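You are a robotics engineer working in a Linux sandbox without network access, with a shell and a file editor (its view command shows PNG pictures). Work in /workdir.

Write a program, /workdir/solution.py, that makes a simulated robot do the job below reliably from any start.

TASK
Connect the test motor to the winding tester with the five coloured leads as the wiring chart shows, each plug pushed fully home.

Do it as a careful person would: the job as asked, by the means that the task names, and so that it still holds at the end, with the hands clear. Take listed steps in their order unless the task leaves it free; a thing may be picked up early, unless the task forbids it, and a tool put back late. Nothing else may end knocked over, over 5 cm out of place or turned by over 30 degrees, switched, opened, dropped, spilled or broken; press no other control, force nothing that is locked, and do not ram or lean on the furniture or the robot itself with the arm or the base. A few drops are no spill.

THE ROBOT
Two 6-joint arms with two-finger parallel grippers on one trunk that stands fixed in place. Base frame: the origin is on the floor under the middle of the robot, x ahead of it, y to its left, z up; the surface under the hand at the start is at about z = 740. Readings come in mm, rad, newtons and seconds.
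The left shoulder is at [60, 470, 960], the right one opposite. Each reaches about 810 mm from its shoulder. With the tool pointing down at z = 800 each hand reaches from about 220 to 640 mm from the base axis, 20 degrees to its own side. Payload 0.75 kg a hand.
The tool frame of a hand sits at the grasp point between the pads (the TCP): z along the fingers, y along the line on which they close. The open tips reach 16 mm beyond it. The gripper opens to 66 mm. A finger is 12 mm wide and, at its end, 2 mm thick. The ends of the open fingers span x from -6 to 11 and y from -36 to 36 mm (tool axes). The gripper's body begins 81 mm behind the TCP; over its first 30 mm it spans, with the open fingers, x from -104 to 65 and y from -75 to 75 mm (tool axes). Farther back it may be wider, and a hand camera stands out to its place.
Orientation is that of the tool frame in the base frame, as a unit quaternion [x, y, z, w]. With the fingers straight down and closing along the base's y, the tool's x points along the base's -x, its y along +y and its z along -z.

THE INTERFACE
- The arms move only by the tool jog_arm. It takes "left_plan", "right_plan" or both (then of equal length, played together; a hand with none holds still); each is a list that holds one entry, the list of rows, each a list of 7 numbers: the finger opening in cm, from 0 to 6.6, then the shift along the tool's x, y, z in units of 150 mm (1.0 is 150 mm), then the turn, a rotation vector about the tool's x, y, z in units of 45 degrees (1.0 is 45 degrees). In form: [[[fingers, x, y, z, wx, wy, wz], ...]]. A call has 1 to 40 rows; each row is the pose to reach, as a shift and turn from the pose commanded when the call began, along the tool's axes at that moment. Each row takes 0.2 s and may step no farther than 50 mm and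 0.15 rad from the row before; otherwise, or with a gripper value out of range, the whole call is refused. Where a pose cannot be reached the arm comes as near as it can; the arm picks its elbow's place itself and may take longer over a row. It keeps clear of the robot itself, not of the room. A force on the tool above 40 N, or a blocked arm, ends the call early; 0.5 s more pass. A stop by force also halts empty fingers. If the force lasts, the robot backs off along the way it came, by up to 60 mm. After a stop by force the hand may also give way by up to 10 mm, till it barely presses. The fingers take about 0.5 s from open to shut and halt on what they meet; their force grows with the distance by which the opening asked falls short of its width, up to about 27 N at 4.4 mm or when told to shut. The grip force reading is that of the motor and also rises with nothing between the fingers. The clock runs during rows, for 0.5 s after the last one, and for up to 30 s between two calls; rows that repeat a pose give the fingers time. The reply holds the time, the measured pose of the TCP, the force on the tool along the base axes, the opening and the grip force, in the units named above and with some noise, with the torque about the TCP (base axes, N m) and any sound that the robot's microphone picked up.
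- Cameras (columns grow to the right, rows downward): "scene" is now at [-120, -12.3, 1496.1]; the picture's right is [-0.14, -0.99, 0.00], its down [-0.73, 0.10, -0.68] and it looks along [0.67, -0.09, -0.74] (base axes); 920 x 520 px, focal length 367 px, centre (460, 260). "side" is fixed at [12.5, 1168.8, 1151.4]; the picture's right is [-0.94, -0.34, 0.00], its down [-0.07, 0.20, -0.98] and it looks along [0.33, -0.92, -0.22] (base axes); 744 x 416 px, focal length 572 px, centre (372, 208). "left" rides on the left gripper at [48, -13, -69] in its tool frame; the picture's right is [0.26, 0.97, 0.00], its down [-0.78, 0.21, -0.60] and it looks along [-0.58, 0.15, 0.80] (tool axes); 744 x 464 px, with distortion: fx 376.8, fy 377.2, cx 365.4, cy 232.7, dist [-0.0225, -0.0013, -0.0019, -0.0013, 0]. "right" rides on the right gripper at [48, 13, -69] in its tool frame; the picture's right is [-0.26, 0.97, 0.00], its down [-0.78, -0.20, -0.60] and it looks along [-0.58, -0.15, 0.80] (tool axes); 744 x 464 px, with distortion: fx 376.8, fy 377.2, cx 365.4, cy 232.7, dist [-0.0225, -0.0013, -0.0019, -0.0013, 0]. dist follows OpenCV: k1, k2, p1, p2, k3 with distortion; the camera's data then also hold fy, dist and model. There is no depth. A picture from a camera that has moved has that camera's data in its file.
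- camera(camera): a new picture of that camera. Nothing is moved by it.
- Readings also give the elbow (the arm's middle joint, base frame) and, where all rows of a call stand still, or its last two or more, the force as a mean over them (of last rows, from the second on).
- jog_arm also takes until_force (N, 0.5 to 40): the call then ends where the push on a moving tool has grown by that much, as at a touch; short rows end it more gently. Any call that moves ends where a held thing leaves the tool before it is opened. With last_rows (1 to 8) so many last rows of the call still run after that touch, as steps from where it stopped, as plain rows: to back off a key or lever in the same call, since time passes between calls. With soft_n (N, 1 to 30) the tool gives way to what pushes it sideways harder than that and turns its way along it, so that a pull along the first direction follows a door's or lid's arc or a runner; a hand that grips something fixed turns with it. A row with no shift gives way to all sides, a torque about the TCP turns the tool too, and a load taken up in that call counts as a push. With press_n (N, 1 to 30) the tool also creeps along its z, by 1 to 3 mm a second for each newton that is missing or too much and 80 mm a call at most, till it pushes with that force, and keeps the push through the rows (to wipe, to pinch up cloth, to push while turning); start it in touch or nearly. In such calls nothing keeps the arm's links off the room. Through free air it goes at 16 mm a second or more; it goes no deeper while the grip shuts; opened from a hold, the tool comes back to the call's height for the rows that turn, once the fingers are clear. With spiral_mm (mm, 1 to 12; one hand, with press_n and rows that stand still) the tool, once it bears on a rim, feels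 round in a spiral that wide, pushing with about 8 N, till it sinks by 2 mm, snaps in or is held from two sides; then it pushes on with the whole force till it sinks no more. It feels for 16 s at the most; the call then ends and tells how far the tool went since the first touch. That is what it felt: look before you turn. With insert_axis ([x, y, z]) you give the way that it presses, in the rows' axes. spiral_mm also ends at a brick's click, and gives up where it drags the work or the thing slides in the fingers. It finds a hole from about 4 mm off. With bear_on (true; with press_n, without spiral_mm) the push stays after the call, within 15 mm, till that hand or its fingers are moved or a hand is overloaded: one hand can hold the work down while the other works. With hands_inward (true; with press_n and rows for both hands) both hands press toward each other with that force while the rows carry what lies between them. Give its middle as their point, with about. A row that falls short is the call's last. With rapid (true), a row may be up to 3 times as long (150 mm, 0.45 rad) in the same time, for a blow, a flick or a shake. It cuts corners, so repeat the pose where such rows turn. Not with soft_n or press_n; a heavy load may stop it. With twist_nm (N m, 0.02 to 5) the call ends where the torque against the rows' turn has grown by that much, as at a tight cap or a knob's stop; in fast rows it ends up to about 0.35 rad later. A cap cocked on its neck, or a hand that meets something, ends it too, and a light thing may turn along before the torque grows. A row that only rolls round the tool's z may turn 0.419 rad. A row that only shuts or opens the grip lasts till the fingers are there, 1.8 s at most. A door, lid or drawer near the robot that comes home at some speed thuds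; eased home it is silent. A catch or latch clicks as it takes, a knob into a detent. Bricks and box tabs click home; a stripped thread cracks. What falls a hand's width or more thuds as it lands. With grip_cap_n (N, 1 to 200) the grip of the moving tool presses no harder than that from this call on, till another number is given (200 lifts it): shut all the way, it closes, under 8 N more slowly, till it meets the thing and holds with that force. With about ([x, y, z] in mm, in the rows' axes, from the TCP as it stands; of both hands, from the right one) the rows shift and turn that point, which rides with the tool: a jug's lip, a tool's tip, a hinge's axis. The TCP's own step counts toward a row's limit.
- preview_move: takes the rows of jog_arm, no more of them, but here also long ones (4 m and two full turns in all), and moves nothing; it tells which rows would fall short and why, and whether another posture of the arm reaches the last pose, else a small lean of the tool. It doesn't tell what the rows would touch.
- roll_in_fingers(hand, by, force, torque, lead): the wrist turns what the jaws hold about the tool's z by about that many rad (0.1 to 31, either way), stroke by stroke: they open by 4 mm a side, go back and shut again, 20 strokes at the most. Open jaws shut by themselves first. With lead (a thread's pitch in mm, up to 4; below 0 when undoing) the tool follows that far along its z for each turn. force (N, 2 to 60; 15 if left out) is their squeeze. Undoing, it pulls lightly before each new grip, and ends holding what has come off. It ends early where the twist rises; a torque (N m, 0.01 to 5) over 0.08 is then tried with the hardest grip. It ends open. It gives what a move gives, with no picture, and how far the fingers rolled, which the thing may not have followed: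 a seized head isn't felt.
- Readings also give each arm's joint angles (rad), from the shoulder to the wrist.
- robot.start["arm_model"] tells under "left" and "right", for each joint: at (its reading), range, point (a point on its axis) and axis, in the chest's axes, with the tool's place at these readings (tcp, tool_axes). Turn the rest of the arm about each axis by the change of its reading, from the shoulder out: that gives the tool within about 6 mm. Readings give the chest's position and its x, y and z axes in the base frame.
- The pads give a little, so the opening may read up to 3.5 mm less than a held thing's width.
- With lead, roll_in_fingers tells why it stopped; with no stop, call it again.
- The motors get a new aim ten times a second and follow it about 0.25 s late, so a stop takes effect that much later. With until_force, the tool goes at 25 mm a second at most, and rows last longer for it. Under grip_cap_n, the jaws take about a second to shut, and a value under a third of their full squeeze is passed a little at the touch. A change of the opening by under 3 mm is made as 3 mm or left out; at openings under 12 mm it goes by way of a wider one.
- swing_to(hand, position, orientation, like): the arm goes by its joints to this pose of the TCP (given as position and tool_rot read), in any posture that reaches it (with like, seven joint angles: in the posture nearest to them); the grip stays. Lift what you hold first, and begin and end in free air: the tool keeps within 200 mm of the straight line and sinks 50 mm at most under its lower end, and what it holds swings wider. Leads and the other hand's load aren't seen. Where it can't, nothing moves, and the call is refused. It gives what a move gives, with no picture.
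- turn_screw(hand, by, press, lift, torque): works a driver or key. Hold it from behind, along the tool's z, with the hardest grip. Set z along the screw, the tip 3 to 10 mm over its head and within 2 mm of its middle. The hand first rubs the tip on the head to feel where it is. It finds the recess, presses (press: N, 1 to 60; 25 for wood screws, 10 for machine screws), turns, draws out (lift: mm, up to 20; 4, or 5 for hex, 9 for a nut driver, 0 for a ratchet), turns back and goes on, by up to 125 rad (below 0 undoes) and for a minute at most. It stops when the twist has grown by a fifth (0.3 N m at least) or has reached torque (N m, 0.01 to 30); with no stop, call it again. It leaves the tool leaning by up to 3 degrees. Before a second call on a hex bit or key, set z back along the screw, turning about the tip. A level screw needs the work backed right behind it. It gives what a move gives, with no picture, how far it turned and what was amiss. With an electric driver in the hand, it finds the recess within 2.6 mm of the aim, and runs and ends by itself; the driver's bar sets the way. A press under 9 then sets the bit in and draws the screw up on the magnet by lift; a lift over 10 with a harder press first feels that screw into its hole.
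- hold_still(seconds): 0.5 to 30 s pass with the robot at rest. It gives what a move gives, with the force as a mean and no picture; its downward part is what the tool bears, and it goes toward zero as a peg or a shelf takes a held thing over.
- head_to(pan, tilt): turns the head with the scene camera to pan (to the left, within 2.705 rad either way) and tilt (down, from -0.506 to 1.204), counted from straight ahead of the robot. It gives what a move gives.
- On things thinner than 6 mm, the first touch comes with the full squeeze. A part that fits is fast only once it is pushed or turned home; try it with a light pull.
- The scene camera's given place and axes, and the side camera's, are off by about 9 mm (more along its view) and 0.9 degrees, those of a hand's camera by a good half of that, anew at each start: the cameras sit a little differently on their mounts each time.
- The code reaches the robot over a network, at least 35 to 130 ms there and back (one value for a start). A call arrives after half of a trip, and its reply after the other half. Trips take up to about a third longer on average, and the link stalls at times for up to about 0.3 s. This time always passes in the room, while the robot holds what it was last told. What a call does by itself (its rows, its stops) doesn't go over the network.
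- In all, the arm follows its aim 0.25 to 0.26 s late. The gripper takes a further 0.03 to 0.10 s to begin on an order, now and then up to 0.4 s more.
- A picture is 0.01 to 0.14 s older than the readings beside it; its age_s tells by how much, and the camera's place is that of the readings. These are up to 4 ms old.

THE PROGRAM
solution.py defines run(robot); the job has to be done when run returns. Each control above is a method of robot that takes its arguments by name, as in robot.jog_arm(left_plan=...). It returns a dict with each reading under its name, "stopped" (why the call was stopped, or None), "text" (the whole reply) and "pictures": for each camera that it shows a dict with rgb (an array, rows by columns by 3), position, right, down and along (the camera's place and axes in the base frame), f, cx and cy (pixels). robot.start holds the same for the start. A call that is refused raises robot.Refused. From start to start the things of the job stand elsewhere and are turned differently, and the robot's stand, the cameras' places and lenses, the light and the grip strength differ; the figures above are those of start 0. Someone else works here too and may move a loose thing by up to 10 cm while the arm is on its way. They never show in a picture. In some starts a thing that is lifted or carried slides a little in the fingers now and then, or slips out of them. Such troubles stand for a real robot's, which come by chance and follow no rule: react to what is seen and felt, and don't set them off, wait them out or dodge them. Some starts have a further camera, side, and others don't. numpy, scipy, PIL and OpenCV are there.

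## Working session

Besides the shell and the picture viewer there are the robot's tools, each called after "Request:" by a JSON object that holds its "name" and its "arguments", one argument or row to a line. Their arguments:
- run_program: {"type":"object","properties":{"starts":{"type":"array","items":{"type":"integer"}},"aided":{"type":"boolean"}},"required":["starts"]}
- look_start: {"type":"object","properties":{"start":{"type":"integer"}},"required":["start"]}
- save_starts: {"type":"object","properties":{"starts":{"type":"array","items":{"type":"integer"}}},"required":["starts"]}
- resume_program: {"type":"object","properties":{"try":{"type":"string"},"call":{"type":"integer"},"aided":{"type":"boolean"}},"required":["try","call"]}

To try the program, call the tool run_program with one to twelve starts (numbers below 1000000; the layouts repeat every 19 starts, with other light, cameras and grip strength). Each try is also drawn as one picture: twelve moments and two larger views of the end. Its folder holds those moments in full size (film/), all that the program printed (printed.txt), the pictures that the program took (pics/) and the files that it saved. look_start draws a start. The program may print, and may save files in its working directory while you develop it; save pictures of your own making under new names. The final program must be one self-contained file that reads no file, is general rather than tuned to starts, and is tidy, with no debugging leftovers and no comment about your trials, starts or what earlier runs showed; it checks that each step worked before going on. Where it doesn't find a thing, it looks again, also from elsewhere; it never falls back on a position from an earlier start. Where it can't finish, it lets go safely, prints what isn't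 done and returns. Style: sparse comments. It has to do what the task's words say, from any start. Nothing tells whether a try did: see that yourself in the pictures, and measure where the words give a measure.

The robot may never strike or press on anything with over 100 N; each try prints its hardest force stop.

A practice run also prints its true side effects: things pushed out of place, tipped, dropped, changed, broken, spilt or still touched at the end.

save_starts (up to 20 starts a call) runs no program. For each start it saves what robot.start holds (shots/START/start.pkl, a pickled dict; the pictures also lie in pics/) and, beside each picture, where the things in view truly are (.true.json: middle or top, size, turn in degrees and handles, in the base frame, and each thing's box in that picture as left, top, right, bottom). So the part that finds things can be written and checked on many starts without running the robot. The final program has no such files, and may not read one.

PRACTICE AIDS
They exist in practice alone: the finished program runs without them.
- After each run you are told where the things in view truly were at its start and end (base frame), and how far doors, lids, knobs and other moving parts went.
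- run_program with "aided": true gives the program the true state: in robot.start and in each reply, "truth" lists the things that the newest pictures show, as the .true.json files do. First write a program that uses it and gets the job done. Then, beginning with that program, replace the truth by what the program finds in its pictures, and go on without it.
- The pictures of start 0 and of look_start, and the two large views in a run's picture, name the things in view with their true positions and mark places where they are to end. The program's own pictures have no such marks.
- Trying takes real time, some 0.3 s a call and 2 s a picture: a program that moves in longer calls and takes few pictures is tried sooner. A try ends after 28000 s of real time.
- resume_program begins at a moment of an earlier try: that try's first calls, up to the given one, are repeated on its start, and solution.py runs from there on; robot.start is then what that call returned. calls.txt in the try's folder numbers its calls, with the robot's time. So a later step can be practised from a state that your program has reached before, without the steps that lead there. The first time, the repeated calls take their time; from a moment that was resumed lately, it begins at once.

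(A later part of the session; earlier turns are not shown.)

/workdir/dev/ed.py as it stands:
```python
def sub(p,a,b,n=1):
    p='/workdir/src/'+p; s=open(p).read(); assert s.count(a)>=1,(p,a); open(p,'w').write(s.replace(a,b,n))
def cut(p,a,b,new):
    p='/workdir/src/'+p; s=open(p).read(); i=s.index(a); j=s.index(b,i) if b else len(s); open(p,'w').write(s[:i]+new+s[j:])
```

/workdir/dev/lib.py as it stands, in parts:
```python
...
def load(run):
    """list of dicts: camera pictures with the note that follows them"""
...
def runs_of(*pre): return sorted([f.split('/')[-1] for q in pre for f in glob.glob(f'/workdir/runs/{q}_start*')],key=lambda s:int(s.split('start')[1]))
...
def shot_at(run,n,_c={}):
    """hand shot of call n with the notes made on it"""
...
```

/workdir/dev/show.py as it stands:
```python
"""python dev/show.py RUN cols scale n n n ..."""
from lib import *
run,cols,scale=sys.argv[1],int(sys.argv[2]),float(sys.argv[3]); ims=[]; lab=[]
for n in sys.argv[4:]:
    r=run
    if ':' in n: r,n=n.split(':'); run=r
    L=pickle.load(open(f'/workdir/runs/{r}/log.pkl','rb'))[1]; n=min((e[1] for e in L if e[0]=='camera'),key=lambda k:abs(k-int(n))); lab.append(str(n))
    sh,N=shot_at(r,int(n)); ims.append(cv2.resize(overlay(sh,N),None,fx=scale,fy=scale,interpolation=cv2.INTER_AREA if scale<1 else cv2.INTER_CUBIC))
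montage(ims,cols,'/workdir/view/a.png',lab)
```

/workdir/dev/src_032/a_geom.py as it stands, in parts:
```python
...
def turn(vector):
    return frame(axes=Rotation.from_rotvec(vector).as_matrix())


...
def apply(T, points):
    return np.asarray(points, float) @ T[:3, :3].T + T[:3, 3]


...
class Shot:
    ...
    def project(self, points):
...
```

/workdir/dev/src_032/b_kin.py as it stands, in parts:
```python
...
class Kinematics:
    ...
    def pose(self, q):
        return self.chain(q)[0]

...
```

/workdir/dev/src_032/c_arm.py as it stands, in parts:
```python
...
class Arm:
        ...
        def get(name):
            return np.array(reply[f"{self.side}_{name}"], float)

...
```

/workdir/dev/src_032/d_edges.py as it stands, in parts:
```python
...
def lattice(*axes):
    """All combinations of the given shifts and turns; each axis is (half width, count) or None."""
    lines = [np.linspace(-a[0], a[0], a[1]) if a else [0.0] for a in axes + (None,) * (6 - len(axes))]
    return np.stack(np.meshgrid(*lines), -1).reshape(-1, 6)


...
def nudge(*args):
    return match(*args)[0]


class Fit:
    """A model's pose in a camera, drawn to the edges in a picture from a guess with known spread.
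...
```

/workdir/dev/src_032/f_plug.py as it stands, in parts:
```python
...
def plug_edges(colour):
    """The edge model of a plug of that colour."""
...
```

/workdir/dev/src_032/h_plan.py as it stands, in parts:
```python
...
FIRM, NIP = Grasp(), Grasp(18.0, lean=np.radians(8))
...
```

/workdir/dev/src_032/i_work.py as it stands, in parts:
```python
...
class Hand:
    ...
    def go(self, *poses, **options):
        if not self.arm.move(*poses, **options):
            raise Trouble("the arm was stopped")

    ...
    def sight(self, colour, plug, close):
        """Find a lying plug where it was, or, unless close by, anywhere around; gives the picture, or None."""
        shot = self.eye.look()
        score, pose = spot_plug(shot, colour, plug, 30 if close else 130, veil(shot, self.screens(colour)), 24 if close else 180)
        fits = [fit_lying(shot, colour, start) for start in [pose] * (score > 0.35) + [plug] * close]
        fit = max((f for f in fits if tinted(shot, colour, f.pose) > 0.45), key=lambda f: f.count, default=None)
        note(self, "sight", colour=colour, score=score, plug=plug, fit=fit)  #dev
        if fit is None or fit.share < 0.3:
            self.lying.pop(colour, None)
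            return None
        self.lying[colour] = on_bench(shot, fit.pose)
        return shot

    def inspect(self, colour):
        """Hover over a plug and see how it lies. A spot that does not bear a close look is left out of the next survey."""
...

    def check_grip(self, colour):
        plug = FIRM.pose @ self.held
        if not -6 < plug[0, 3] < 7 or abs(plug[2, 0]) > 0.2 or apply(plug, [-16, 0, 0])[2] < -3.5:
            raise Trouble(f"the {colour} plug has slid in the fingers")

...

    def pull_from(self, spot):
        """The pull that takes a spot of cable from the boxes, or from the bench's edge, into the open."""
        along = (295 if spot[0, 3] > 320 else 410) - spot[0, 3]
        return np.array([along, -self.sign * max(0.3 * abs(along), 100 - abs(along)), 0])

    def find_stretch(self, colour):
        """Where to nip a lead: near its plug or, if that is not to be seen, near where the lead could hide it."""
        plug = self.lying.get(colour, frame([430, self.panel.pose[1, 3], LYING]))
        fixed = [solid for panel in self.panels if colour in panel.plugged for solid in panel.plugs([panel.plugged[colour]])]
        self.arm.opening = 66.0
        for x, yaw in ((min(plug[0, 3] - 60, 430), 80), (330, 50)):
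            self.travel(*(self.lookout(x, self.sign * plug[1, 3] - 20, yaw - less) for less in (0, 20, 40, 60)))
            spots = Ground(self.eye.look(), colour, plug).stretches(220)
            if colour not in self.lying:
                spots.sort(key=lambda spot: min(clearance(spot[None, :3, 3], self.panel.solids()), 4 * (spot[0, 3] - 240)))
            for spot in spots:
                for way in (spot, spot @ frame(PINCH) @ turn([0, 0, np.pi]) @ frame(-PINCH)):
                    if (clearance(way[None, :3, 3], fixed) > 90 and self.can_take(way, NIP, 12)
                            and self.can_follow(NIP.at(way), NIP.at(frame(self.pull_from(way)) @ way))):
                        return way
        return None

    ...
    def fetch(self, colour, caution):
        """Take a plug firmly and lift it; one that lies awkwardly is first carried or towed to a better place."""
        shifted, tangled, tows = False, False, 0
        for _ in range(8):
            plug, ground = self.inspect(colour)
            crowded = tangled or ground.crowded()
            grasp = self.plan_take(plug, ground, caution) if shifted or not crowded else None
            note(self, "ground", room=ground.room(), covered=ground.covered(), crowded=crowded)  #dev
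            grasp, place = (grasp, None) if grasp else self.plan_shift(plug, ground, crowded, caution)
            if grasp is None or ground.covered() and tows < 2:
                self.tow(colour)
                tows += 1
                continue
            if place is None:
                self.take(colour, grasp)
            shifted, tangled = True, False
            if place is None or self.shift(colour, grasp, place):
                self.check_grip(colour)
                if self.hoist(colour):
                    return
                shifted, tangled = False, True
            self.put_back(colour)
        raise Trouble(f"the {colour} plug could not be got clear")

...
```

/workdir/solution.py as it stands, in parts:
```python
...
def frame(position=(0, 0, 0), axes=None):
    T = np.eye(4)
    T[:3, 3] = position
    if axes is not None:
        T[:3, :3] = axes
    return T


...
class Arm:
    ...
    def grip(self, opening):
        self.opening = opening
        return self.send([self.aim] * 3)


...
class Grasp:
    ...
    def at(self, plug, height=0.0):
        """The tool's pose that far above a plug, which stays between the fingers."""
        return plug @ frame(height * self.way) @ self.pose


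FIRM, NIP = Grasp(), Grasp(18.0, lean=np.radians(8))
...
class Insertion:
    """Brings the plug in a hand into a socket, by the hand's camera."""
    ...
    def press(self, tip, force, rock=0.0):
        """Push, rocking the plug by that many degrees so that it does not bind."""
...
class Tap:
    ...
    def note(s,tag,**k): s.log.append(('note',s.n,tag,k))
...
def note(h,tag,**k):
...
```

View /workdir/view/a.png

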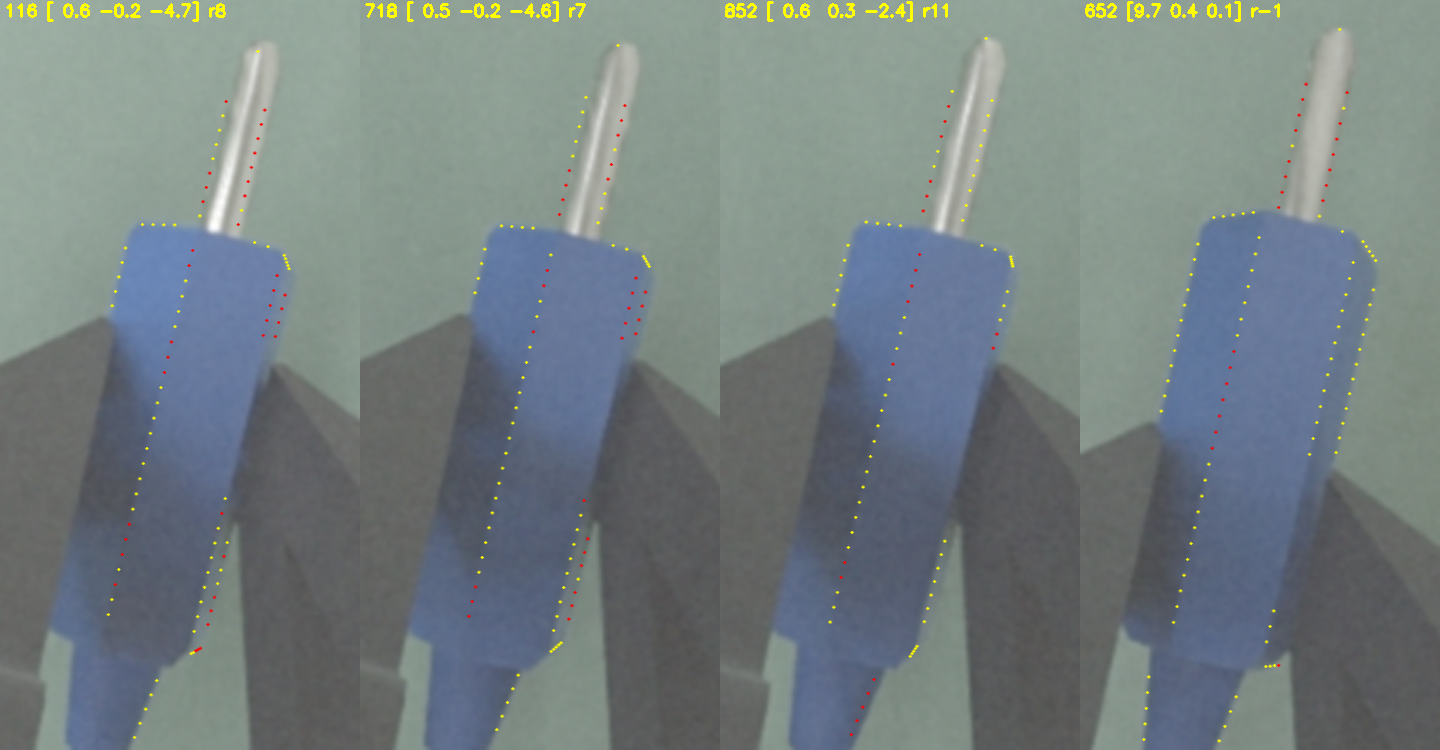

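```bash
cd /workdir/dev && cat > c4.py <<'E'
from lib import *
rows=[]
for run in runs_of(*sys.argv[1:]):
    try: st,L=pickle.load(open(f'/workdir/runs/{run}/log.pkl','rb'))
    except Exception: continue
    cur=None
    for e in L:
        if e[0]!='note':
            if cur and 'snap' in (e[3].get('heard') or ''): cur['snap']=1
            continue
        t,v=e[2],e[3]
        if t=='job': cur=None
        if t=='bias':
            if cur is None:
                H=FIRM.pose@v['held']; cur=dict(run=run,n=e[1],x=H[0,3],z=apply(H,[-16,0,0])[2],p=np.degrees(np.arcsin(H[2,0])),tries=0,snap=0,why='',F=0); rows.append(cur)
            cur['tries']+=1
        if t=='press' and cur: cur['F']=max(cur['F'],v['force'])
        if t=='trouble' and cur: cur['why']=v['why']
print(len(rows))
for key,edges in (('x',[-9,-4,-2,0,2,4,6,8,15]),('z',[-9,-4,-3,-2,-1,0,1,2,3,9])):
    for a,b in zip(edges,edges[1:]):
        r=[q for q in rows if a<=q[key]<b]
        if r: print(key,a,b,len(r),'tries %.2f snap %.2f F %.1f'%tuple(np.mean([q[k] for q in r]) for k in('tries','snap','F')),[q['why'] for q in r if q['why']][:3])
E
ls ../runs | cut -d_ -f1 | uniq -c | tail -14 | tr '\n' ' '; python c4.py 022 023 024 025 026 027 028 029 032
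```

```text
      1 019       1 020       2 021       2 022       4 023       4 024       1 025       1 026       6 027      12 028      12 029       1 030       1 031      12 032 417
x -4 -2 3 tries 1.00 snap 1.00 F 7.7 []
x -2 0 143 tries 1.08 snap 0.99 F 8.5 ['the yellow plug has slid in the fingers']
x 0 2 225 tries 1.04 snap 1.00 F 8.7 ['the yellow plug has slid in the fingers']
x 2 4 32 tries 1.09 snap 0.97 F 8.8 ['the red plug has slid in the fingers']
x 4 6 13 tries 1.46 snap 1.00 F 10.1 []
x 6 8 1 tries 1.00 snap 1.00 F 9.0 []
z -4 -3 3 tries 1.00 snap 1.00 F 9.0 []
z -3 -2 31 tries 1.16 snap 0.97 F 8.6 ['the yellow plug has slid in the fingers']
z -2 -1 70 tries 1.11 snap 0.97 F 8.9 ['the yellow plug has slid in the fingers', 'the red plug has slid in the fingers']
z -1 0 191 tries 1.04 snap 1.00 F 8.5 []
z 0 1 111 tries 1.05 snap 1.00 F 8.6 []
z 1 2 10 tries 1.20 snap 1.00 F 10.6 []
z 2 3 1 tries 2.00 snap 1.00 F 9.0 []
```

```bash
cd /workdir/dev && cat > c5.py <<'E'
from lib import *
import pickle
out=[]
for run in runs_of(*sys.argv[1:]):
    st,L=pickle.load(open(f'/workdir/runs/{run}/log.pkl','rb')); kind=None
    for e in L:
        if e[0]!='note': continue
        t,v=e[2],e[3]
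        if t=='ground': kind='firm'
        elif t=='shift': kind='up'
        elif t=='feel' and kind:
            if kind=='firm':
                sh,N=shot_at(run,e[1]); c=sh.project(apply(v['guess'],[-12,0,0]))
                sh.__dict__.pop('maps',None)
                out.append((run,e[1]))
            kind='firm' if kind=='up' else None
pickle.dump(out,open('firsts.pkl','wb')); print(len(out))
E
python c5.py 029 032
cat > c6.py <<'E'
from lib import *
def fit2(shot, colour, guess, slipped=True):
    model = plug_edges(colour)
    starts=[nudge(shot, model, guess, lattice((12, 17), (1.5, 3), (4.5, 3), (0.52, 3), (0.24, 5), (0.05, 3)), 3, shot.fingers),
            nudge(shot, model, guess, lattice((12, 17), (1.5, 3)), 3, shot.fingers)]
    starts=[nudge(shot, model, s, lattice((2, 9), (1, 5), None, None, None, (0.03, 3)), 2, shot.fingers) for s in starts]
    spread, reaches = ([6, 1.5, 3, 0.15, 0.09, 0.04], (7, 4, 3, 2.5))
    return [Fit(shot, model, guess @ turn([roll, 0, 0]), spread, reaches, shot.fingers, start @ turn([roll, 0, 0])) for start in starts for roll in (0, -0.35, 0.35)]
R=[]
for run,n in pickle.load(open('firsts.pkl','rb')):
    sh,N=shot_at(run,n); v=N['feel']; fs=fit2(sh,v['colour'],v['guess'])
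    def z(P): return apply(FIRM.pose@v['mount']@P,[-16,0,0])[2]
    a=max(fs[:3],key=lambda f:f.share+.05*(f is fs[0])); b=max(fs,key=lambda f:f.share+.05*(f in(fs[0],fs[3])))
    R.append((z(v['guess']),z(a.pose),z(b.pose),a.share,b.share))
    if min(R[-1][1:3])<-2.7: print(run,n,v['colour'],np.round(R[-1],2).tolist(),[(round(z(f.pose),1),round(f.share,2)) for f in fs][::3])
R=np.array(R); print(np.percentile(R[:,:3],[1,5,25,50,75,95,99],axis=0).T, R[:,3:].mean(0)*100)
E
time python c6.py 2>&1 | sed 's/np.float64//g'
```

```text
269
029_start33 637 blue [-5.72, -4.79, -4.79, 0.77, 0.77] [((-4.8), 0.77), ((-4.8), 0.77)]
029_start42 432 black [-1.28, -4.34, -4.34, 0.86, 0.86] [((-4.3), 0.86), ((-4.3), 0.86)]
029_start45 177 green [-3.65, -3.07, -3.07, 0.88, 0.88] [((-3.1), 0.88), ((-3.1), 0.88)]
032_start49 73 black [-3.94, -3.54, -3.65, 0.78, 0.81] [((-3.5), 0.78), ((-3.7), 0.81)]
032_start50 596 red [-1.61, -2.81, -1.0, 0.81, 0.88] [((-2.8), 0.81), ((-1.0), 0.88)]
032_start51 191 yellow [-5.14, -3.69, -3.69, 0.85, 0.85] [((-3.7), 0.85), ((-3.7), 0.85)]
032_start52 62 black [-0.87, -3.1, -3.1, 0.76, 0.76] [((-3.1), 0.76), ((-3.1), 0.76)]
032_start52 309 yellow [-4.44, -4.92, -4.92, 0.88, 0.88] [((-4.9), 0.88), ((-4.9), 0.88)]
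032_start52 335 yellow [-1.76, -2.84, -2.84, 0.9, 0.9] [((-2.8), 0.9), ((-2.8), 0.9)]
032_start52 392 red [-2.26, -3.27, -3.27, 0.78, 0.78] [((-3.3), 0.78), ((-3.3), 0.78)]
032_start52 568 black [-2.41, -3.99, -3.99, 0.57, 0.57] [((-4.0), 0.57), ((-3.8), 0.48)]
032_start53 732 black [-2.07, -4.45, -4.45, 0.5, 0.5] [((-4.5), 0.5), ((-4.6), 0.47)]
032_start55 116 blue [-2.63, -4.0, -4.22, 0.6, 0.61] [((-4.0), 0.6), ((-4.2), 0.61)]
032_start55 141 blue [-1.76, -3.99, -3.79, 0.64, 0.65] [((-4.0), 0.64), ((-3.8), 0.65)]
032_start55 693 blue [-7.25, -3.88, -3.88, 0.65, 0.65] [((-4.3), 0.42), ((-4.3), 0.42)]
032_start55 718 blue [-1.84, -4.78, -4.78, 0.67, 0.67] [((-4.8), 0.67), ((-3.9), 0.66)]
032_start55 744 blue [-1.6, -3.91, -4.0, 0.65, 0.73] [((-3.9), 0.65), ((-4.0), 0.73)]
032_start55 773 blue [-2.86, -5.19, -4.48, 0.65, 0.7] [((-5.2), 0.65), ((-4.5), 0.7)]
032_start55 798 blue [-1.83, -3.54, -3.54, 0.73, 0.73] [((-3.5), 0.73), ((-3.6), 0.72)]
032_start55 825 blue [-2.1, -4.45, -4.45, 0.72, 0.72] [((-4.5), 0.72), ((-4.0), 0.67)]
032_start55 852 blue [-1.89, -2.9, -2.9, 0.76, 0.76] [((-2.9), 0.76), ((-2.8), 0.76)]
[[-5.32 -3.12 -1.51 -0.88 -0.49  0.03  0.38]
 [-4.78 -3.54 -1.16 -0.37  0.1   0.63  1.14]
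 [-4.58 -3.61 -1.13 -0.37  0.1   0.63  1.14]] [81.59 81.98]
real	0m41.424s
user	0m41.193s
sys	0m0.420s
```

```bash
cd /workdir && awk '$1>=536 && $1<=770' runs/032_start53/notes.txt | grep -v " down " | cut -c1-150; cd dev; python show.py 032_start53 3 0.66 549 578 604 616 644 672
```

```text
536 r feel blue 0.74/78 [0.8 0.2 0.1] [9. 1. 0.] gap 14.4
536 r aim 0.78/124 [19.5  0.1  0.1] W
541 r view 0.73/242 panel [ 518. -149.  783.] 0
541 r check blue 0.80/118 out 0.13 tint 1.00
542 r job black PTC set()
544 r sight black score 0.80 plug [ 499. -290.  745.] -96 0.74/109
546 r sight black score 0.83 plug [ 515. -241.  745.] -59 0.73/107
546 r size {'blue': 2}
547 r job black PTC set()
549 r sight black score 0.81 plug [ 511. -239.  746.] -60 0.71/104
549 r ground [22. 22.] False False
551 r tow black plug [417. -75. 748.] -47
554 r tow black plug [398. -79. 748.] -47
556 r tow black plug [398. -79. 748.] -47
574 r survey black score 0.00 None
576 r survey black score 0.82 plug [ 477. -176.  745.] -42
578 r sight black score 0.71 plug [ 477. -176.  745.] -42 0.79/114
578 r ground [ 9.5 22. ] False True
580 r tow black plug [312. -45. 747.] -51
583 r tow black plug [294. -52. 747.] -51
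585 r tow black plug [296. -51. 747.] -45
604 r survey black score 0.00 None
606 r survey black score 0.43 plug [ 515. -212.  745.] -54
608 r survey black score 0.57 plug [ 516. -207.  745.] -54
610 r survey black score 0.58 plug [ 501. -196.  745.] -48
612 r survey black score 0.56 plug [ 495. -195.  745.] -42
614 r survey black score 0.51 plug [ 534. -460.  745.] -6
616 r sight black score 0.49 plug [ 501. -196.  745.] -48 None
618 r survey black score 0.00 None
620 r survey black score 0.50 plug [ 504. -452.  745.] -180
622 r survey black score 0.53 plug [ 612. -449.  745.] 0
624 r survey black score 0.23 plug [ 557. -290.  745.] -168
626 r survey black score 0.59 plug [320.  56. 745.] -114
628 r survey black score 0.50 plug [ 537. -460.  745.] 0
630 r sight black score 0.42 plug [320.  56. 745.] -114 None
632 r survey black score 0.00 None
634 r survey black score 0.00 None
636 r survey black score 0.54 plug [ 614. -450.  745.] 0
638 r survey black score 0.00 None
640 r survey black score 0.00 None
642 r survey black score 0.49 plug [ 537. -460.  745.] 0
644 r sight black score 0.00 plug [ 614. -450.  745.] 0 None
646 r survey black score 0.00 None
648 r survey black score 0.46 plug [ 558. -455.  745.] -6
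650 r survey black score 0.00 None
652 r survey black score 0.00 None
654 r survey black score 0.24 plug [339.  92. 745.] -114
656 r survey black score 0.53 plug [ 538. -460.  745.] 0
658 r sight black score 0.00 plug [ 538. -460.  745.] 0 None
660 r survey black score 0.00 None
662 r survey black score 0.42 plug [ 515. -212.  745.] -54
664 r survey black score 0.56 plug [ 516. -204.  745.] -54
666 r survey black score 0.56 plug [ 501. -196.  745.] -48
668 r survey black score 0.55 plug [ 489. -195.  745.] -48
670 r survey black score 0.00 None
672 r sight black score 0.53 plug [ 501. -196.  745.] -48 0.40/59
672 r ground [22. 22.] True False
674 r tow black plug [405. -69. 745.] -43
677 r tow black plug [388. -75. 745.] -43
679 r tow black plug [384. -71. 745.] -43
696 r survey black score 0.00 None
698 r survey black score 0.49 plug [ 476. -161.  745.] -30
700 r survey black score 0.62 plug [ 472. -150.  745.] -30
702 r survey black score 0.51 plug [ 461. -146.  745.] -30
704 r survey black score 0.82 plug [ 444. -144.  745.] -36
706 r sight black score 0.76 plug [ 444. -144.  745.] -36 0.46/67
706 r ground [22.   9.5] False True
706 r shift plug [ 450. -142.  745.] -31 place [ 424. -204.  745.] -30 grasp [-17.  -3.  12.] -2
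709 r sight black score 0.56 plug [ 450. -142.  745.] -31 0.78/114
711 r sight black score 0.67 plug [ 443. -147.  747.] -35 0.69/84
719 r feel black 0.67/57 [-0.9  0.6  3.2] [-13. -27.  -4.] gap 13.9
728 r sight black score 0.89 plug [ 426. -199.  746.] -31 0.79/108
728 r crept [ 0.9 -0.7  4.2] yaw -0.07
732 r feel black 0.50/57 [ 5.4  1.1 -4. ] [ 0. -2.  2.] gap 14.4
732 r trouble the black plug has slid in the fingers
740 r job black PTC set()
742 r sight black score 0.91 plug [ 430. -202.  747.] -28 0.94/138
744 r sight black score 0.90 plug [ 440. -228.  749.] -50 0.84/124
744 r size {None: 2}
745 r job black PTC set()
747 r sight black score 0.89 plug [ 443. -228.  748.] -50 0.88/130
747 r ground [22. 22.] False False
747 r shift plug [ 443. -227.  749.] -50 place [ 412. -253.  749.] -50 grasp [-13.  -7.  13.] -176
751 r sight black score 0.97 plug [ 443. -227.  749.] -50 0.80/119
753 r sight black score 0.98 plug [ 443. -233.  746.] -50 0.84/102
760 r feel black 0.82/83 [-25.   -0.   -9.8] [  35.   39. -166.] gap 12.7
770 r sight black score 0.89 plug [ 411. -252.  746.] -50 0.40/59
770 r ground [22. 22.] False False
```

View /workdir/view/a.png

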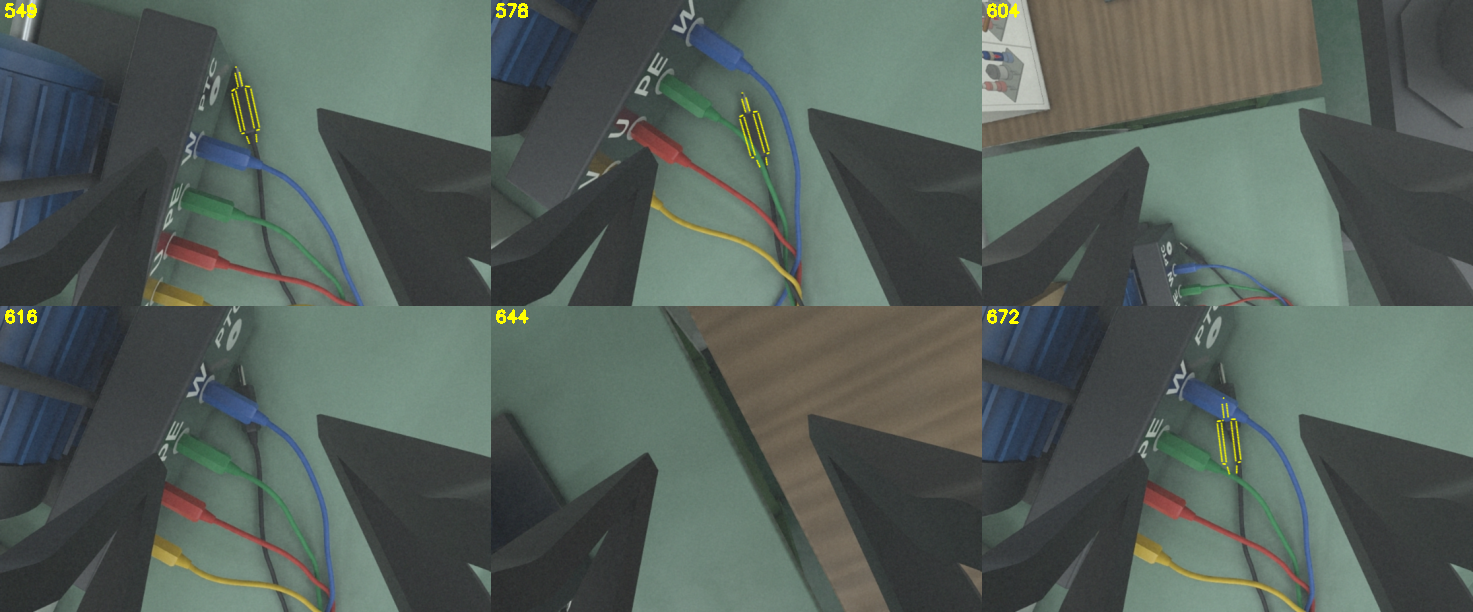

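```bash
cd /workdir/dev && cat ed.py res.py p_tow.py && python - <<'E'
from ed import *
f='i_work.py'
import inspect
print(inspect.getsource(sub))
E
```

```text
def sub(p,a,b,n=1):
    p='/workdir/src/'+p; s=open(p).read(); assert s.count(a)>=1,(p,a); open(p,'w').write(s.replace(a,b,n))
def cut(p,a,b,new):
    p='/workdir/src/'+p; s=open(p).read(); i=s.index(a); j=s.index(b,i) if b else len(s); open(p,'w').write(s[:i]+new+s[j:])
"""build a resume probe: python dev/res.py RUN CALL probe.py   (probe defines probe(robot,hands,N))"""
import sys,base64,glob
sys.path.insert(0,'/workdir/dev')
from lib import *
run,call,probe=sys.argv[1],int(sys.argv[2]),sys.argv[3]
st,L=pickle.load(open(f'/workdir/runs/{run}/log.pkl','rb'))
notes={}
for e in L:
    if e[0]=='note' and e[1]<=call and 'all' in e[3]: notes[e[2]]=e[3]; notes['last']=e[3]; at=e[1]
print('state of call',at)
blob=base64.b64encode(pickle.dumps((st['arm_model'],notes))).decode()
s='\n\n'.join(open(f).read() for f in sorted(glob.glob('/workdir/src/[a-z]_*.py')))+open('/workdir/dev/log.py').read()
s+=f'''import base64
MODEL,NOTES=pickle.loads(base64.b64decode("{blob}"))
def run(robot):
    robot=Tap(robot); robot.start=dict(robot.start); robot.start.update(robot.hold_still(seconds=0.5),arm_model=MODEL)
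    panels=[Panel(TESTER),Panel(MOTOR)]
    hands=robot.hands=[Hand(robot,side,panel,panels) for side,panel in zip(("left","right"),panels)]
    for h,S in zip(hands,NOTES['last']['all']):
        A=h.arm; A.aim,A.band,A.opening=S['aim'],S['band'],S['opening']; h.eye.mount,h.eye.share=S['mount'],1; h.panel.known=True
        h.held,h.lying,h.panel.pose,h.panel.plugged=S['held'],S['lying'],S['ppose'],S['home']; h.panel.home=set(S['home'])
    try: probe(robot,hands,NOTES)
    finally: robot.save()
'''+open(probe).read()
open('/workdir/solution.py','w').write(s)
def probe(robot,hands,N):
    h=hands[0 if N['job']['side']=='left' else 1]
    job=Job(h,N['job']['colour'],N['job']['name'])
    h.park(afresh=True)
    work(robot,hands,[job])
def sub(p,a,b,n=1):
    p='/workdir/src/'+p; s=open(p).read(); assert s.count(a)>=1,(p,a); open(p,'w').write(s.replace(a,b,n))
```

```bash
cd /workdir/dev && python - <<'E'
from ed import *
f='i_work.py'
sub(f,'''    def check_grip(self, colour):
        plug = FIRM.pose @ self.held
        if not -6 < plug[0, 3] < 7 or abs(plug[2, 0]) > 0.2 or apply(plug, [-16, 0, 0])[2] < -3.5:''','''    def check_grip(self, colour, leeway=1.5):
        plug = FIRM.pose @ self.held
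        if not -6 < plug[0, 3] < 8 * leeway or abs(plug[2, 0]) > 0.2 or apply(plug, [-16, 0, 0])[2] < -3.5 * leeway:''')
sub(f,'''                self.check_grip(colour)
                if self.hoist''','''                self.check_grip(colour, min(1 + caution / 10, 1.4))
                if self.hoist''')
cut(f,'    def pull_from(','    def find_stretch(','''    def pull_from(self, colour, spot):
        """The pull on a spot of cable that takes its plug from the boxes, or from the bench's edge, into the open."""
        along = min(295 - spot[0, 3], 0) if self.lying.get(colour, spot)[0, 3] > 320 else max(410 - spot[0, 3], 0)
        return np.array([along, -self.sign * max(0.3 * abs(along), 100 - abs(along)), 0])

''')
sub(f,'frame(self.pull_from(way)) @ way','frame(self.pull_from(colour, way)) @ way')
sub(f,'''        self.lying.pop(colour, None)
        self.arm.grip(0.0)
        for share in np.linspace(0, 1, 6):
            self.go(NIP.at(frame(share * self.pull_from(spot)) @ spot, 22), pace=12)''','''        pull = self.pull_from(colour, spot)
        self.lying.pop(colour, None)
        self.arm.grip(0.0)
        for share in np.linspace(0, 1, 6):
            self.go(NIP.at(frame(share * pull) @ spot, 22), pace=12)''')
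E
cat > x_again.py <<'E'
_drive=Insertion.drive
def drive(self):
    if getattr(self,'faked',False): return _drive(self)
    self.faked=True; force=3.0
    for k in range(8):
        if self.tip[0]>8: break
        self.press(self.tip[0]+2.5,force,1.0); force=min(force+1,6)
    note(self.hand,'fake',tip=self.tip)
    self.out=0.0
    return True
Insertion.drive=drive
E
cat ../build.py ../src/g_panel.py; cd .. && python build.py dev dev/x_again.py && tail -20 solution.py
```

```text
import sys,glob
parts=[open(f).read() for f in sorted(glob.glob('/workdir/src/[a-z]_*.py'))]
dev=len(sys.argv)>1
text='\n\n'.join(parts)
if dev: text+='\n\n'+open('/workdir/dev/log.py').read()+''.join(open(f).read() for f in sys.argv[2:])
else: text=''.join(l for l in text.splitlines(True) if not l.rstrip().endswith('#dev'))
open('/workdir/solution.py','w').write(text)
compile(text,'solution.py','exec')
# A panel's frame lies in its middle socket, x into the box and z up. Sockets are named from left to right.
SOCKET_HEIGHT, PITCH = 781.0, 40.0
TESTER = {"name": "tester", "sockets": ("L1", "L2", "L3", "T", "E"), "disc": 10.55, "seat": 1.5, "face": (118.9, -40.3, 33.85),
          "steps": np.array([(0.2, 1, 1), (0, 0.15, 1), (1, 0.7, 0.2), (1, 1, 1), (1, 0.35, 0.8)]), "bench": (-1, -0.3, -0.7),
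          "solids": [((0, -120, -60), (170, 120, 35)), ((95, -120, 0), (170, 120, 84))]}
MOTOR = {"name": "motor", "sockets": ("V", "U", "PE", "W", "PTC"), "disc": 10.7, "seat": -0.4, "face": (108.4, -40.0, 33.6),
         "steps": -np.ones((5, 3)), "bench": (0.6, 1, 0.7),
         "solids": [((0, -110, -60), (50, 110, 35)), ((45, -125, -60), (180, 115, 100))]}
SOCKET_Y = PITCH * np.arange(2.0, -3, -1)


def ring(radius, count):
    angles = (np.arange(count) + 0.5) * 2 * np.pi / count
    return radius * np.c_[np.zeros(count), np.cos(angles), np.sin(angles)]


def panel_edges(kind):
    """Edge rows of a panel: the rims of its discs, and the outline of its box."""
    rows = []
    for y, want in zip(SOCKET_Y, kind["steps"]):
        rim = ring(kind["disc"], 40)
        rows.append(np.c_[rim + [0, y, 0], unit(np.cross([1, 0, 0], rim)), np.tile([*want, 1.0], (len(rim), 1))])
    half, low, top = kind["face"]
    sides = [[(0, half, low + 6), (0, half, top - 3)], [(3, half, top), (35, half, top)],
             [(35, -half, top), (3, -half, top)], [(0, -half, top - 3), (0, -half, low + 6)]]
    for ends, want, weight in (([[(0, 8 - half, low), (0, half - 8, low)]], kind["bench"], 0.4), (sides, kind["bench"], 0.5),
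                               ([[(0, half - 8, top), (0, 8 - half, top)]], (0, 0, 0), 0.1)):
        points, tangents = outline(ends, 4)
        rows.append(np.c_[points, tangents, np.tile([*want, weight], (len(points), 1))])
    return np.vstack(rows)


def veil(shot, solids):
    """Mask of the fingers and of these boxes, each a pose with its lowest and highest corner."""
    mask = shot.fingers.copy()
    for pose, low, high in solids:
        seen = apply(inv(shot.pose) @ pose, np.stack(np.meshgrid(*zip(low, high)), -1).reshape(-1, 3))
        if seen[:, 2].min() > 10:
            cv2.fillConvexPoly(mask, cv2.convexHull(np.round(shot.project(seen)).astype(np.int32)), 255)
    return mask


class Panel:
    """A box with five sockets. plugged maps colours to sockets; home holds the colours that were seen fully in."""

    def __init__(self, kind):
        self.kind, self.name, self.rows = kind, kind["name"], panel_edges(kind)
        self.pose, self.known, self.plugged, self.home = None, False, {}, set()

    def socket(self, name):
        return frame([0, SOCKET_Y[self.kind["sockets"].index(name)], 0])

    def plugs(self, names=None):
        return [(self.pose @ self.socket(name), low, high) for name in (self.plugged.values() if names is None else names)
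                for low, high in (((-BODY, -8, -8), (0, 8, 8)), ((-70, -4, -8), (-BODY, 4, 4)))]

    def solids(self, names=None):
        return [(self.pose, low, high) for low, high in self.kind["solids"]] + self.plugs(names)

    def edges(self, eye):
        """The panel's edges that show from eye; from afar, the box's sides and the seated plugs count too."""
        half, afar = self.kind["face"][0], eye[2] > 175
        rows = self.rows[(np.abs(self.rows[:, 1]) < half - 1) | afar & (np.sign(self.rows[:, 1]) * eye[1] < half - 8)]
        seated = []
        for colour, name in self.plugged.items():
            centre = self.socket(name)[:3, 3] + [self.kind["seat"], 0, 0]
            start, ray = rows[:, :3] - centre, eye - rows[:, :3]
            nearest = start + ray * np.maximum(-(start * ray)[:, 1:].sum(1) / (ray[:, 1:] ** 2).sum(1), 0)[:, None]
            rows = rows[(np.linalg.norm(nearest[:, 1:], axis=1) > RADIUS + 1.5) | (nearest[:, 0] < -70)]
            if afar and colour in self.home:
                points, tangents, want, weight = plug_edges(colour)(eye - centre)
                seated.append(np.c_[points + centre, tangents, want, weight * 0.5][want.any(1) & (points[:, 0] < -3)][::3])
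        rows = np.vstack([rows, *seated])
        return rows[:, :3], rows[:, 3:6], rows[:, 6:9], rows[:, 9]

    def track(self, shot, pose, slack, hidden=()):
        """Fit the panel near a pose that may be off by slack (mm)."""
        mask, guess = veil(shot, hidden), inv(shot.pose) @ pose
        start = guess
        for size in (slack, 1.5):
            offsets = lattice((size, 13), (size, 9), (size * (size > 4), 3), (min(0.008 * size, 0.04), 3), None, (min(0.008 * size, 0.04), 5))
            start = nudge(shot, self.edges, start, offsets, 2.5, mask)
        return Fit(shot, self.edges, guess, np.repeat([slack, 0.006 * slack], 3), (4, 3, 3), mask, start)

    def search(self, shot, pose, reach, across, hidden=()):
        """The best match to the panel within reach (x, y, z, yaw) of a pose, and its score."""
        mask, view = veil(shot, hidden), inv(shot.pose) @ pose
        offsets = lattice(*((size, 1 + int(2 * size / step)) for size, step in zip(reach, (3, 4, 10))))
        found, score = max((match(shot, self.edges, view @ turn([0, 0, yaw]), offsets, across, mask)
                            for yaw in np.linspace(-reach[3], reach[3], 1 + int(50 * reach[3]))), key=lambda result: result[1])
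        return shot.pose @ found, score

    def vacant(self, shot, name):
        """Whether the lower rim of a socket shows, which a plug would hide."""
        rim = ring(self.kind["disc"], 40)[27:33]
        uv, normal = edge_normals(shot, inv(shot.pose) @ self.pose @ self.socket(name), rim, unit(np.cross([1, 0, 0], rim)))
        want = np.tile(self.kind["steps"][self.kind["sockets"].index(name)], (len(rim), 1))
        offset, strength = find_edges(shot, uv, normal, 3, want)
        return ((np.abs(offset) < 1.5) & (strength > 0.25)).sum() >= 5
def pick(jobs): return jobs
TAPS=[]
_init=Tap.__init__
def _i(s,r): _init(s,r); TAPS.append(s)
Tap.__init__=_i
_run=run
def run(robot):
    try: _run(robot)
    finally: TAPS[-1].save()
_drive=Insertion.drive
def drive(self):
    if getattr(self,'faked',False): return _drive(self)
    self.faked=True; force=3.0
    for k in range(8):
        if self.tip[0]>8: break
        self.press(self.tip[0]+2.5,force,1.0); force=min(force+1,6)
    note(self.hand,'fake',tip=self.tip)
    self.out=0.0
    return True
Insertion.drive=drive
```

Request:
{"name": "run_program", "arguments": {
  "starts": [13,47]
}}

```text
start 13: the program ran to its end; ended at 1104 s after 985 calls; force stops 0; side effects: none; picture: runs/033_start13/film.png
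truly, at the start (base frame, mm): red test lead middle [381.0, 83.0, 744.0]; red plug middle [372.0, 403.0, 747.0], turned 0.0 degrees; red plug middle [392.0, -237.0, 747.0], turned 2.0 degrees; yellow test lead middle [269.0, 78.0, 743.0]; yellow plug middle [272.0, 399.0, 747.0], turned -1.0 degrees; yellow plug middle [266.0, -242.0, 747.0], turned -1.0 degrees; blue test lead middle [369.0, 203.0, 743.0]; blue plug middle [421.0, 518.0, 747.0], turned -11.0 degrees; blue plug middle [311.0, -112.0, 747.0], turned -11.0 degrees; black test lead middle [485.0, 113.0, 743.0]; black plug middle [477.0, 433.0, 747.0], turned 1.0 degrees; black plug middle [493.0, -208.0, 747.0], turned 1.0 degrees; green test lead middle [347.0, 167.0, 743.0]; green plug middle [326.0, 483.0, 747.0], turned 5.0 degrees; green plug middle [364.0, -149.0, 747.0], turned 0.0 degrees; test motor middle [635.0, -61.0, 810.0], turned -95.0 degrees
truly, at the end (base frame, mm): red test lead middle [391.0, 113.0, 757.0]; red plug middle [535.0, 306.0, 782.0], turned -85.0 degrees; red plug middle [534.0, -13.0, 782.0], turned 85.0 degrees; yellow test lead middle [377.0, 125.0, 758.0]; yellow plug middle [539.0, 266.0, 782.0], turned -85.0 degrees; yellow plug middle [537.0, 27.0, 782.0], turned 85.0 degrees; blue test lead middle [388.0, 96.0, 758.0]; blue plug middle [543.0, 226.0, 782.0], turned -85.0 degrees; blue plug middle [527.0, -92.0, 782.0], turned 85.0 degrees; black test lead middle [387.0, 62.0, 757.0]; black plug middle [546.0, 186.0, 782.0], turned -85.0 degrees; black plug middle [524.0, -132.0, 782.0], turned 85.0 degrees; green test lead middle [387.0, 97.0, 758.0]; green plug middle [550.0, 146.0, 782.0], turned -85.0 degrees; green plug middle [531.0, -52.0, 782.0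], turned 85.0 degrees; varnish pot middle [390.0, -575.0, 767.0], turned -90.0 degrees
T: the black plug stands out by 8 mm
V: the yellow plug stands out by 14 mm
L2: the yellow plug stands out by 9 mm
E: the green plug stands out by 9 mm
PE: the green plug stands out by 7 mm
PTC: the black plug has slid in the fingers
PTC: the black plug stands out by 8 mm
L3: the blue plug stands out by 10 mm
W: the blue plug stands out by 7 mm
U: the red plug stands out by 7 mm
L1: the red plug stands out by 11 mm
All ten plugs are home.

start 47: the program ran to its end; ended at 958 s after 893 calls; force stops 0; side effects: none; picture: runs/033_start47/film.png
truly, at the start (base frame, mm): red test lead middle [380.0, 67.0, 743.0]; red plug middle [377.0, 387.0, 747.0], turned 0.0 degrees; red plug middle [401.0, -253.0, 749.0], turned 9.0 degrees; yellow test lead middle [279.0, -29.0, 743.0]; yellow plug middle [297.0, 291.0, 747.0], turned -3.0 degrees; yellow plug middle [261.0, -349.0, 747.0], turned -3.0 degrees; blue test lead middle [413.0, -66.0, 743.0]; blue plug middle [411.0, 254.0, 747.0], turned 0.0 degrees; blue plug middle [415.0, -387.0, 747.0], turned 0.0 degrees; black test lead middle [481.0, -48.0, 743.0]; black plug middle [473.0, 272.0, 747.0], turned 1.0 degrees; black plug middle [489.0, -369.0, 747.0], turned 1.0 degrees; green test lead middle [362.0, -62.0, 743.0]; green plug middle [355.0, 258.0, 747.0], turned 1.0 degrees; green plug middle [370.0, -383.0, 747.0], turned 2.0 degrees; winding tester middle [621.0, 149.0, 802.0], turned -96.0 degrees
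truly, at the end (base frame, mm): red test lead middle [393.0, 50.0, 756.0]; red plug middle [531.0, 240.0, 782.0], turned -97.0 degrees; red plug middle [524.0, -85.0, 782.0], turned 93.0 degrees; yellow test lead middle [367.0, 66.0, 756.0]; yellow plug middle [527.0, 200.0, 782.0], turned -96.0 degrees; yellow plug middle [522.0, -45.0, 782.0], turned 93.0 degrees; blue test lead middle [375.0, 13.0, 757.0]; blue plug middle [522.0, 160.0, 782.0], turned -97.0 degrees; blue plug middle [528.0, -165.0, 782.0], turned 93.0 degrees; black test lead middle [390.0, -49.0, 754.0]; black plug middle [518.0, 121.0, 782.0], turned -96.0 degrees; black plug middle [530.0, -205.0, 782.0], turned 93.0 degrees; green test lead middle [360.0, -2.0, 757.0]; green plug middle [514.0, 81.0, 782.0], turned 84.0 degrees; green plug middle [526.0, -125.0, 782.0], turned 93.0 degrees; thumb nut middle [355.0, 500.0, 747.0], turned -90.0 degrees
T: the black plug stands out by 10 mm
W: the blue plug stands out by 9 mm
L3: the blue plug stands out by 11 mm
V: the yellow plug stands out by 8 mm
PE: the green plug stands out by 6 mm
L2: the yellow plug stands out by 11 mm
E: the green plug stands out by 10 mm
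U: the red plug stands out by 6 mm
PTC: the black plug stands out by 5 mm
L1: the red plug stands out by 10 mm
All ten plugs are home.
```

```bash
cd /workdir && for r in 033_start13 033_start47; do echo == $r; grep -E " check | trouble |!!" runs/$r/notes.txt | cut -c1-90 | awk '{printf "%s | ", $0} END {print ""}' | sed 's/ tint [0-9.]*//g; s/trouble the//g; s/plug stands out by/OUT/g'; done
```

```text
== 033_start13
84 l check black 0.83/122 out 8.26 | 86 l check black 0.69/102 out 8.22 | 86 l  black OUT 8 mm | 92 l check black 0.86/125 out 8.22 | 94 l check black 0.71/104 out 8.12 | 109    !! snap None | 115 l check black 0.78/114 out -0.39 | 187 r check yellow 0.94/138 out 13.83 | 189 r check yellow 0.59/88 out 13.86 | 189 r  yellow OUT 14 mm | 201 r check yellow 0.89/131 out 13.73 | 203 r check yellow 0.60/89 out 13.77 | 224    !! snap None | 230 r check yellow 0.77/93 out 0.03 | 274 l check yellow 0.56/82 out 9.31 | 276 l check yellow 0.78/114 out 9.35 | 276 l  yellow OUT 9 mm | 282 l check yellow 0.58/85 out 9.29 | 284 l check yellow 0.79/116 out 9.31 | 301    !! snap None | 307 l check yellow 0.80/98 out -0.54 | 357 l check green 0.77/113 out 9.57 | 359 l check green 0.74/89 out 9.41 | 359 l  green OUT 9 mm | 365 l check green 0.79/116 out 9.61 | 367 l check green 0.71/87 out 9.49 | 384    !! snap None | 390 l check green 0.61/90 out -0.67 | 450 r check green 0.80/117 out 9.15 | 452 r check green 0.83/121 out 6.98 | 452 r  green OUT 7 mm | 490 r  black plug has slid in the fingers | 565 r check black 0.79/96 out 6.30 | 567 r check black 0.81/106 out 7.75 | 567 r  black OUT 8 mm | 573 r check green 0.82/120 out 7.52 | 575 r check green 0.80/117 out 7.52 | 594    !! snap None | 600 r check green 0.63/93 out 0.11 | 642 l check blue 0.80/118 out 10.27 | 644 l check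 blue 0.78/114 out 10.08 | 644 l  blue OUT 10 mm | 650 l check blue 0.84/123 out 10.22 | 652 l check blue 0.78/114 out 10.13 | 667    !! snap None | 673 l check blue 0.65/95 out -0.52 | 736 r check blue 0.93/137 out 7.31 | 738 r check blue 0.61/90 out 7.32 | 738 r  blue OUT 7 mm | 744 r check blue 0.88/130 out 7.45 | 746 r check blue 0.59/87 out 7.38 | 763    !! snap None | 769 r check blue 0.56/82 out 0.08 | 821 r check red 0.78/113 out 7.21 | 823 r check red 0.75/110 out 7.28 | 823 r  red OUT 7 mm | 829 r check red 0.80/117 out 7.23 | 831 r check red 0.78/114 out 7.34 | 848    !! snap None | 854 r check red 0.82/120 out 0.14 | 905 l check red 0.58/85 out 11.13 | 907 l check red 0.90/74 out 11.26 | 907 l  red OUT 11 mm | 913 l check red 0.86/126 out 11.17 | 915 l check red 0.82/58 out 11.21 | 930    !! snap None | 936 l check red 0.72/104 out -0.62 | 939 r check black 0.41/60 out 7.21 | 941 r check black 0.80/99 out 7.79 | 956    !! snap None | 962 r check black 0.64/78 out -0.01 | 965 l check black 0.55/80 out -0.53 | 967 l check yellow 0.75/92 out -0.44 | 969 l check green 0.63/93 out -0.67 | 971 l check blue 0.62/91 out -0.43 | 973 l check red 0.77/112 out -0.82 | 976 r check black 0.66/80 out -0.16 | 978 r check yellow 0.82/99 out 0.20 | 980 r check green 0.50/74 out 0.13 | 982 r check blue 0.59/87 out 0.05 | 984 r check red 0.83/122 out 0.12 | 
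== 033_start47
83 l check black 0.83/101 out 10.18 | 85 l check black 0.80/98 out 10.00 | 85 l  black OUT 10 mm | 91 l check black 0.81/99 out 10.17 | 93 l check black 0.87/106 out 9.98 | 110    !! snap None | 116 l check black 0.77/94 out -0.03 | 159 r check blue 0.75/109 out 8.60 | 161 r check blue 0.55/81 out 8.52 | 161 r  blue OUT 9 mm | 167 r check blue 0.76/112 out 8.57 | 169 r check blue 0.77/113 out 8.47 | 186    !! snap None | 192 r check blue 0.76/110 out 0.41 | 239 l check blue 0.60/88 out 11.32 | 241 l check blue 0.81/119 out 11.22 | 241 l  blue OUT 11 mm | 247 l check blue 0.61/89 out 11.41 | 249 l check blue 0.58/86 out 11.26 | 264    !! snap None | 270 l check blue 0.72/106 out -0.13 | 320 r check yellow 0.70/85 out 8.33 | 322 r check yellow 0.87/110 out 8.39 | 322 r  yellow OUT 8 mm | 328 r check yellow 0.69/83 out 8.23 | 330 r check yellow 0.86/107 out 8.49 | 345    !! snap None | 351 r check yellow 0.83/101 out 0.20 | 405 r check green 0.66/97 out 6.32 | 407 r check green 0.68/100 out 5.95 | 407 r  green OUT 6 mm | 413 r check green 0.67/99 out 6.42 | 415 r check green 0.72/106 out 6.01 | 430    !! snap None | 436 r check green 0.48/71 out 0.19 | 486 l check yellow 0.59/87 out 10.85 | 488 l check yellow 0.88/129 out 10.94 | 488 l  yellow OUT 11 mm | 494 l check yellow 0.80/116 out 10.99 | 496 l check yellow 0.86/126 out 11.01 | 511    !! snap None | 517 l check yellow 0.75/110 out -0.23 | 586 l check green 0.78/115 out 10.00 | 588 l check green 0.66/72 out 9.84 | 588 l  green OUT 10 mm | 594 l check green 0.77/113 out 10.01 | 596 l check green 0.65/70 out 9.81 | 613    !! snap None | 619 l check green 0.44/64 out -0.20 | 672 r check red 0.88/107 out 5.68 | 674 r check red 0.91/110 out 5.59 | 674 r  red OUT 6 mm | 737 r check black 0.67/98 out 7.44 | 739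 r check black 0.47/45 out 5.09 | 739 r  black OUT 5 mm | 745 r check black 0.73/108 out 7.62 | 747 r check black 0.49/45 out 5.22 | 760    !! snap None | 766 r check black 0.62/91 out -0.05 | 769 r check red 0.89/108 out 5.89 | 771 r check red 0.89/108 out 5.59 | 786    !! snap None | 792 r check red 0.91/110 out 0.34 | 839 l check red 0.60/89 out 10.12 | 841 l check red 0.88/118 out 10.32 | 841 l  red OUT 10 mm | 847 l check red 0.61/91 out 10.16 | 849 l check red 0.92/127 out 10.33 | 864    !! snap None | 870 l check red 0.86/105 out 0.01 | 873 l check black 0.63/77 out -0.03 | 875 l check blue 0.68/100 out -0.09 | 877 l check yellow 0.72/106 out -0.12 | 879 l check green 0.46/68 out -0.18 | 881 l check red 0.86/105 out 0.12 | 884 r check black 0.55/81 out -0.02 | 886 r check blue 0.78/113 out 0.38 | 888 r check yellow 0.83/101 out 0.34 | 890 r check green 0.43/64 out 0.11 | 892 r check red 0.89/109 out 0.37 | 
```

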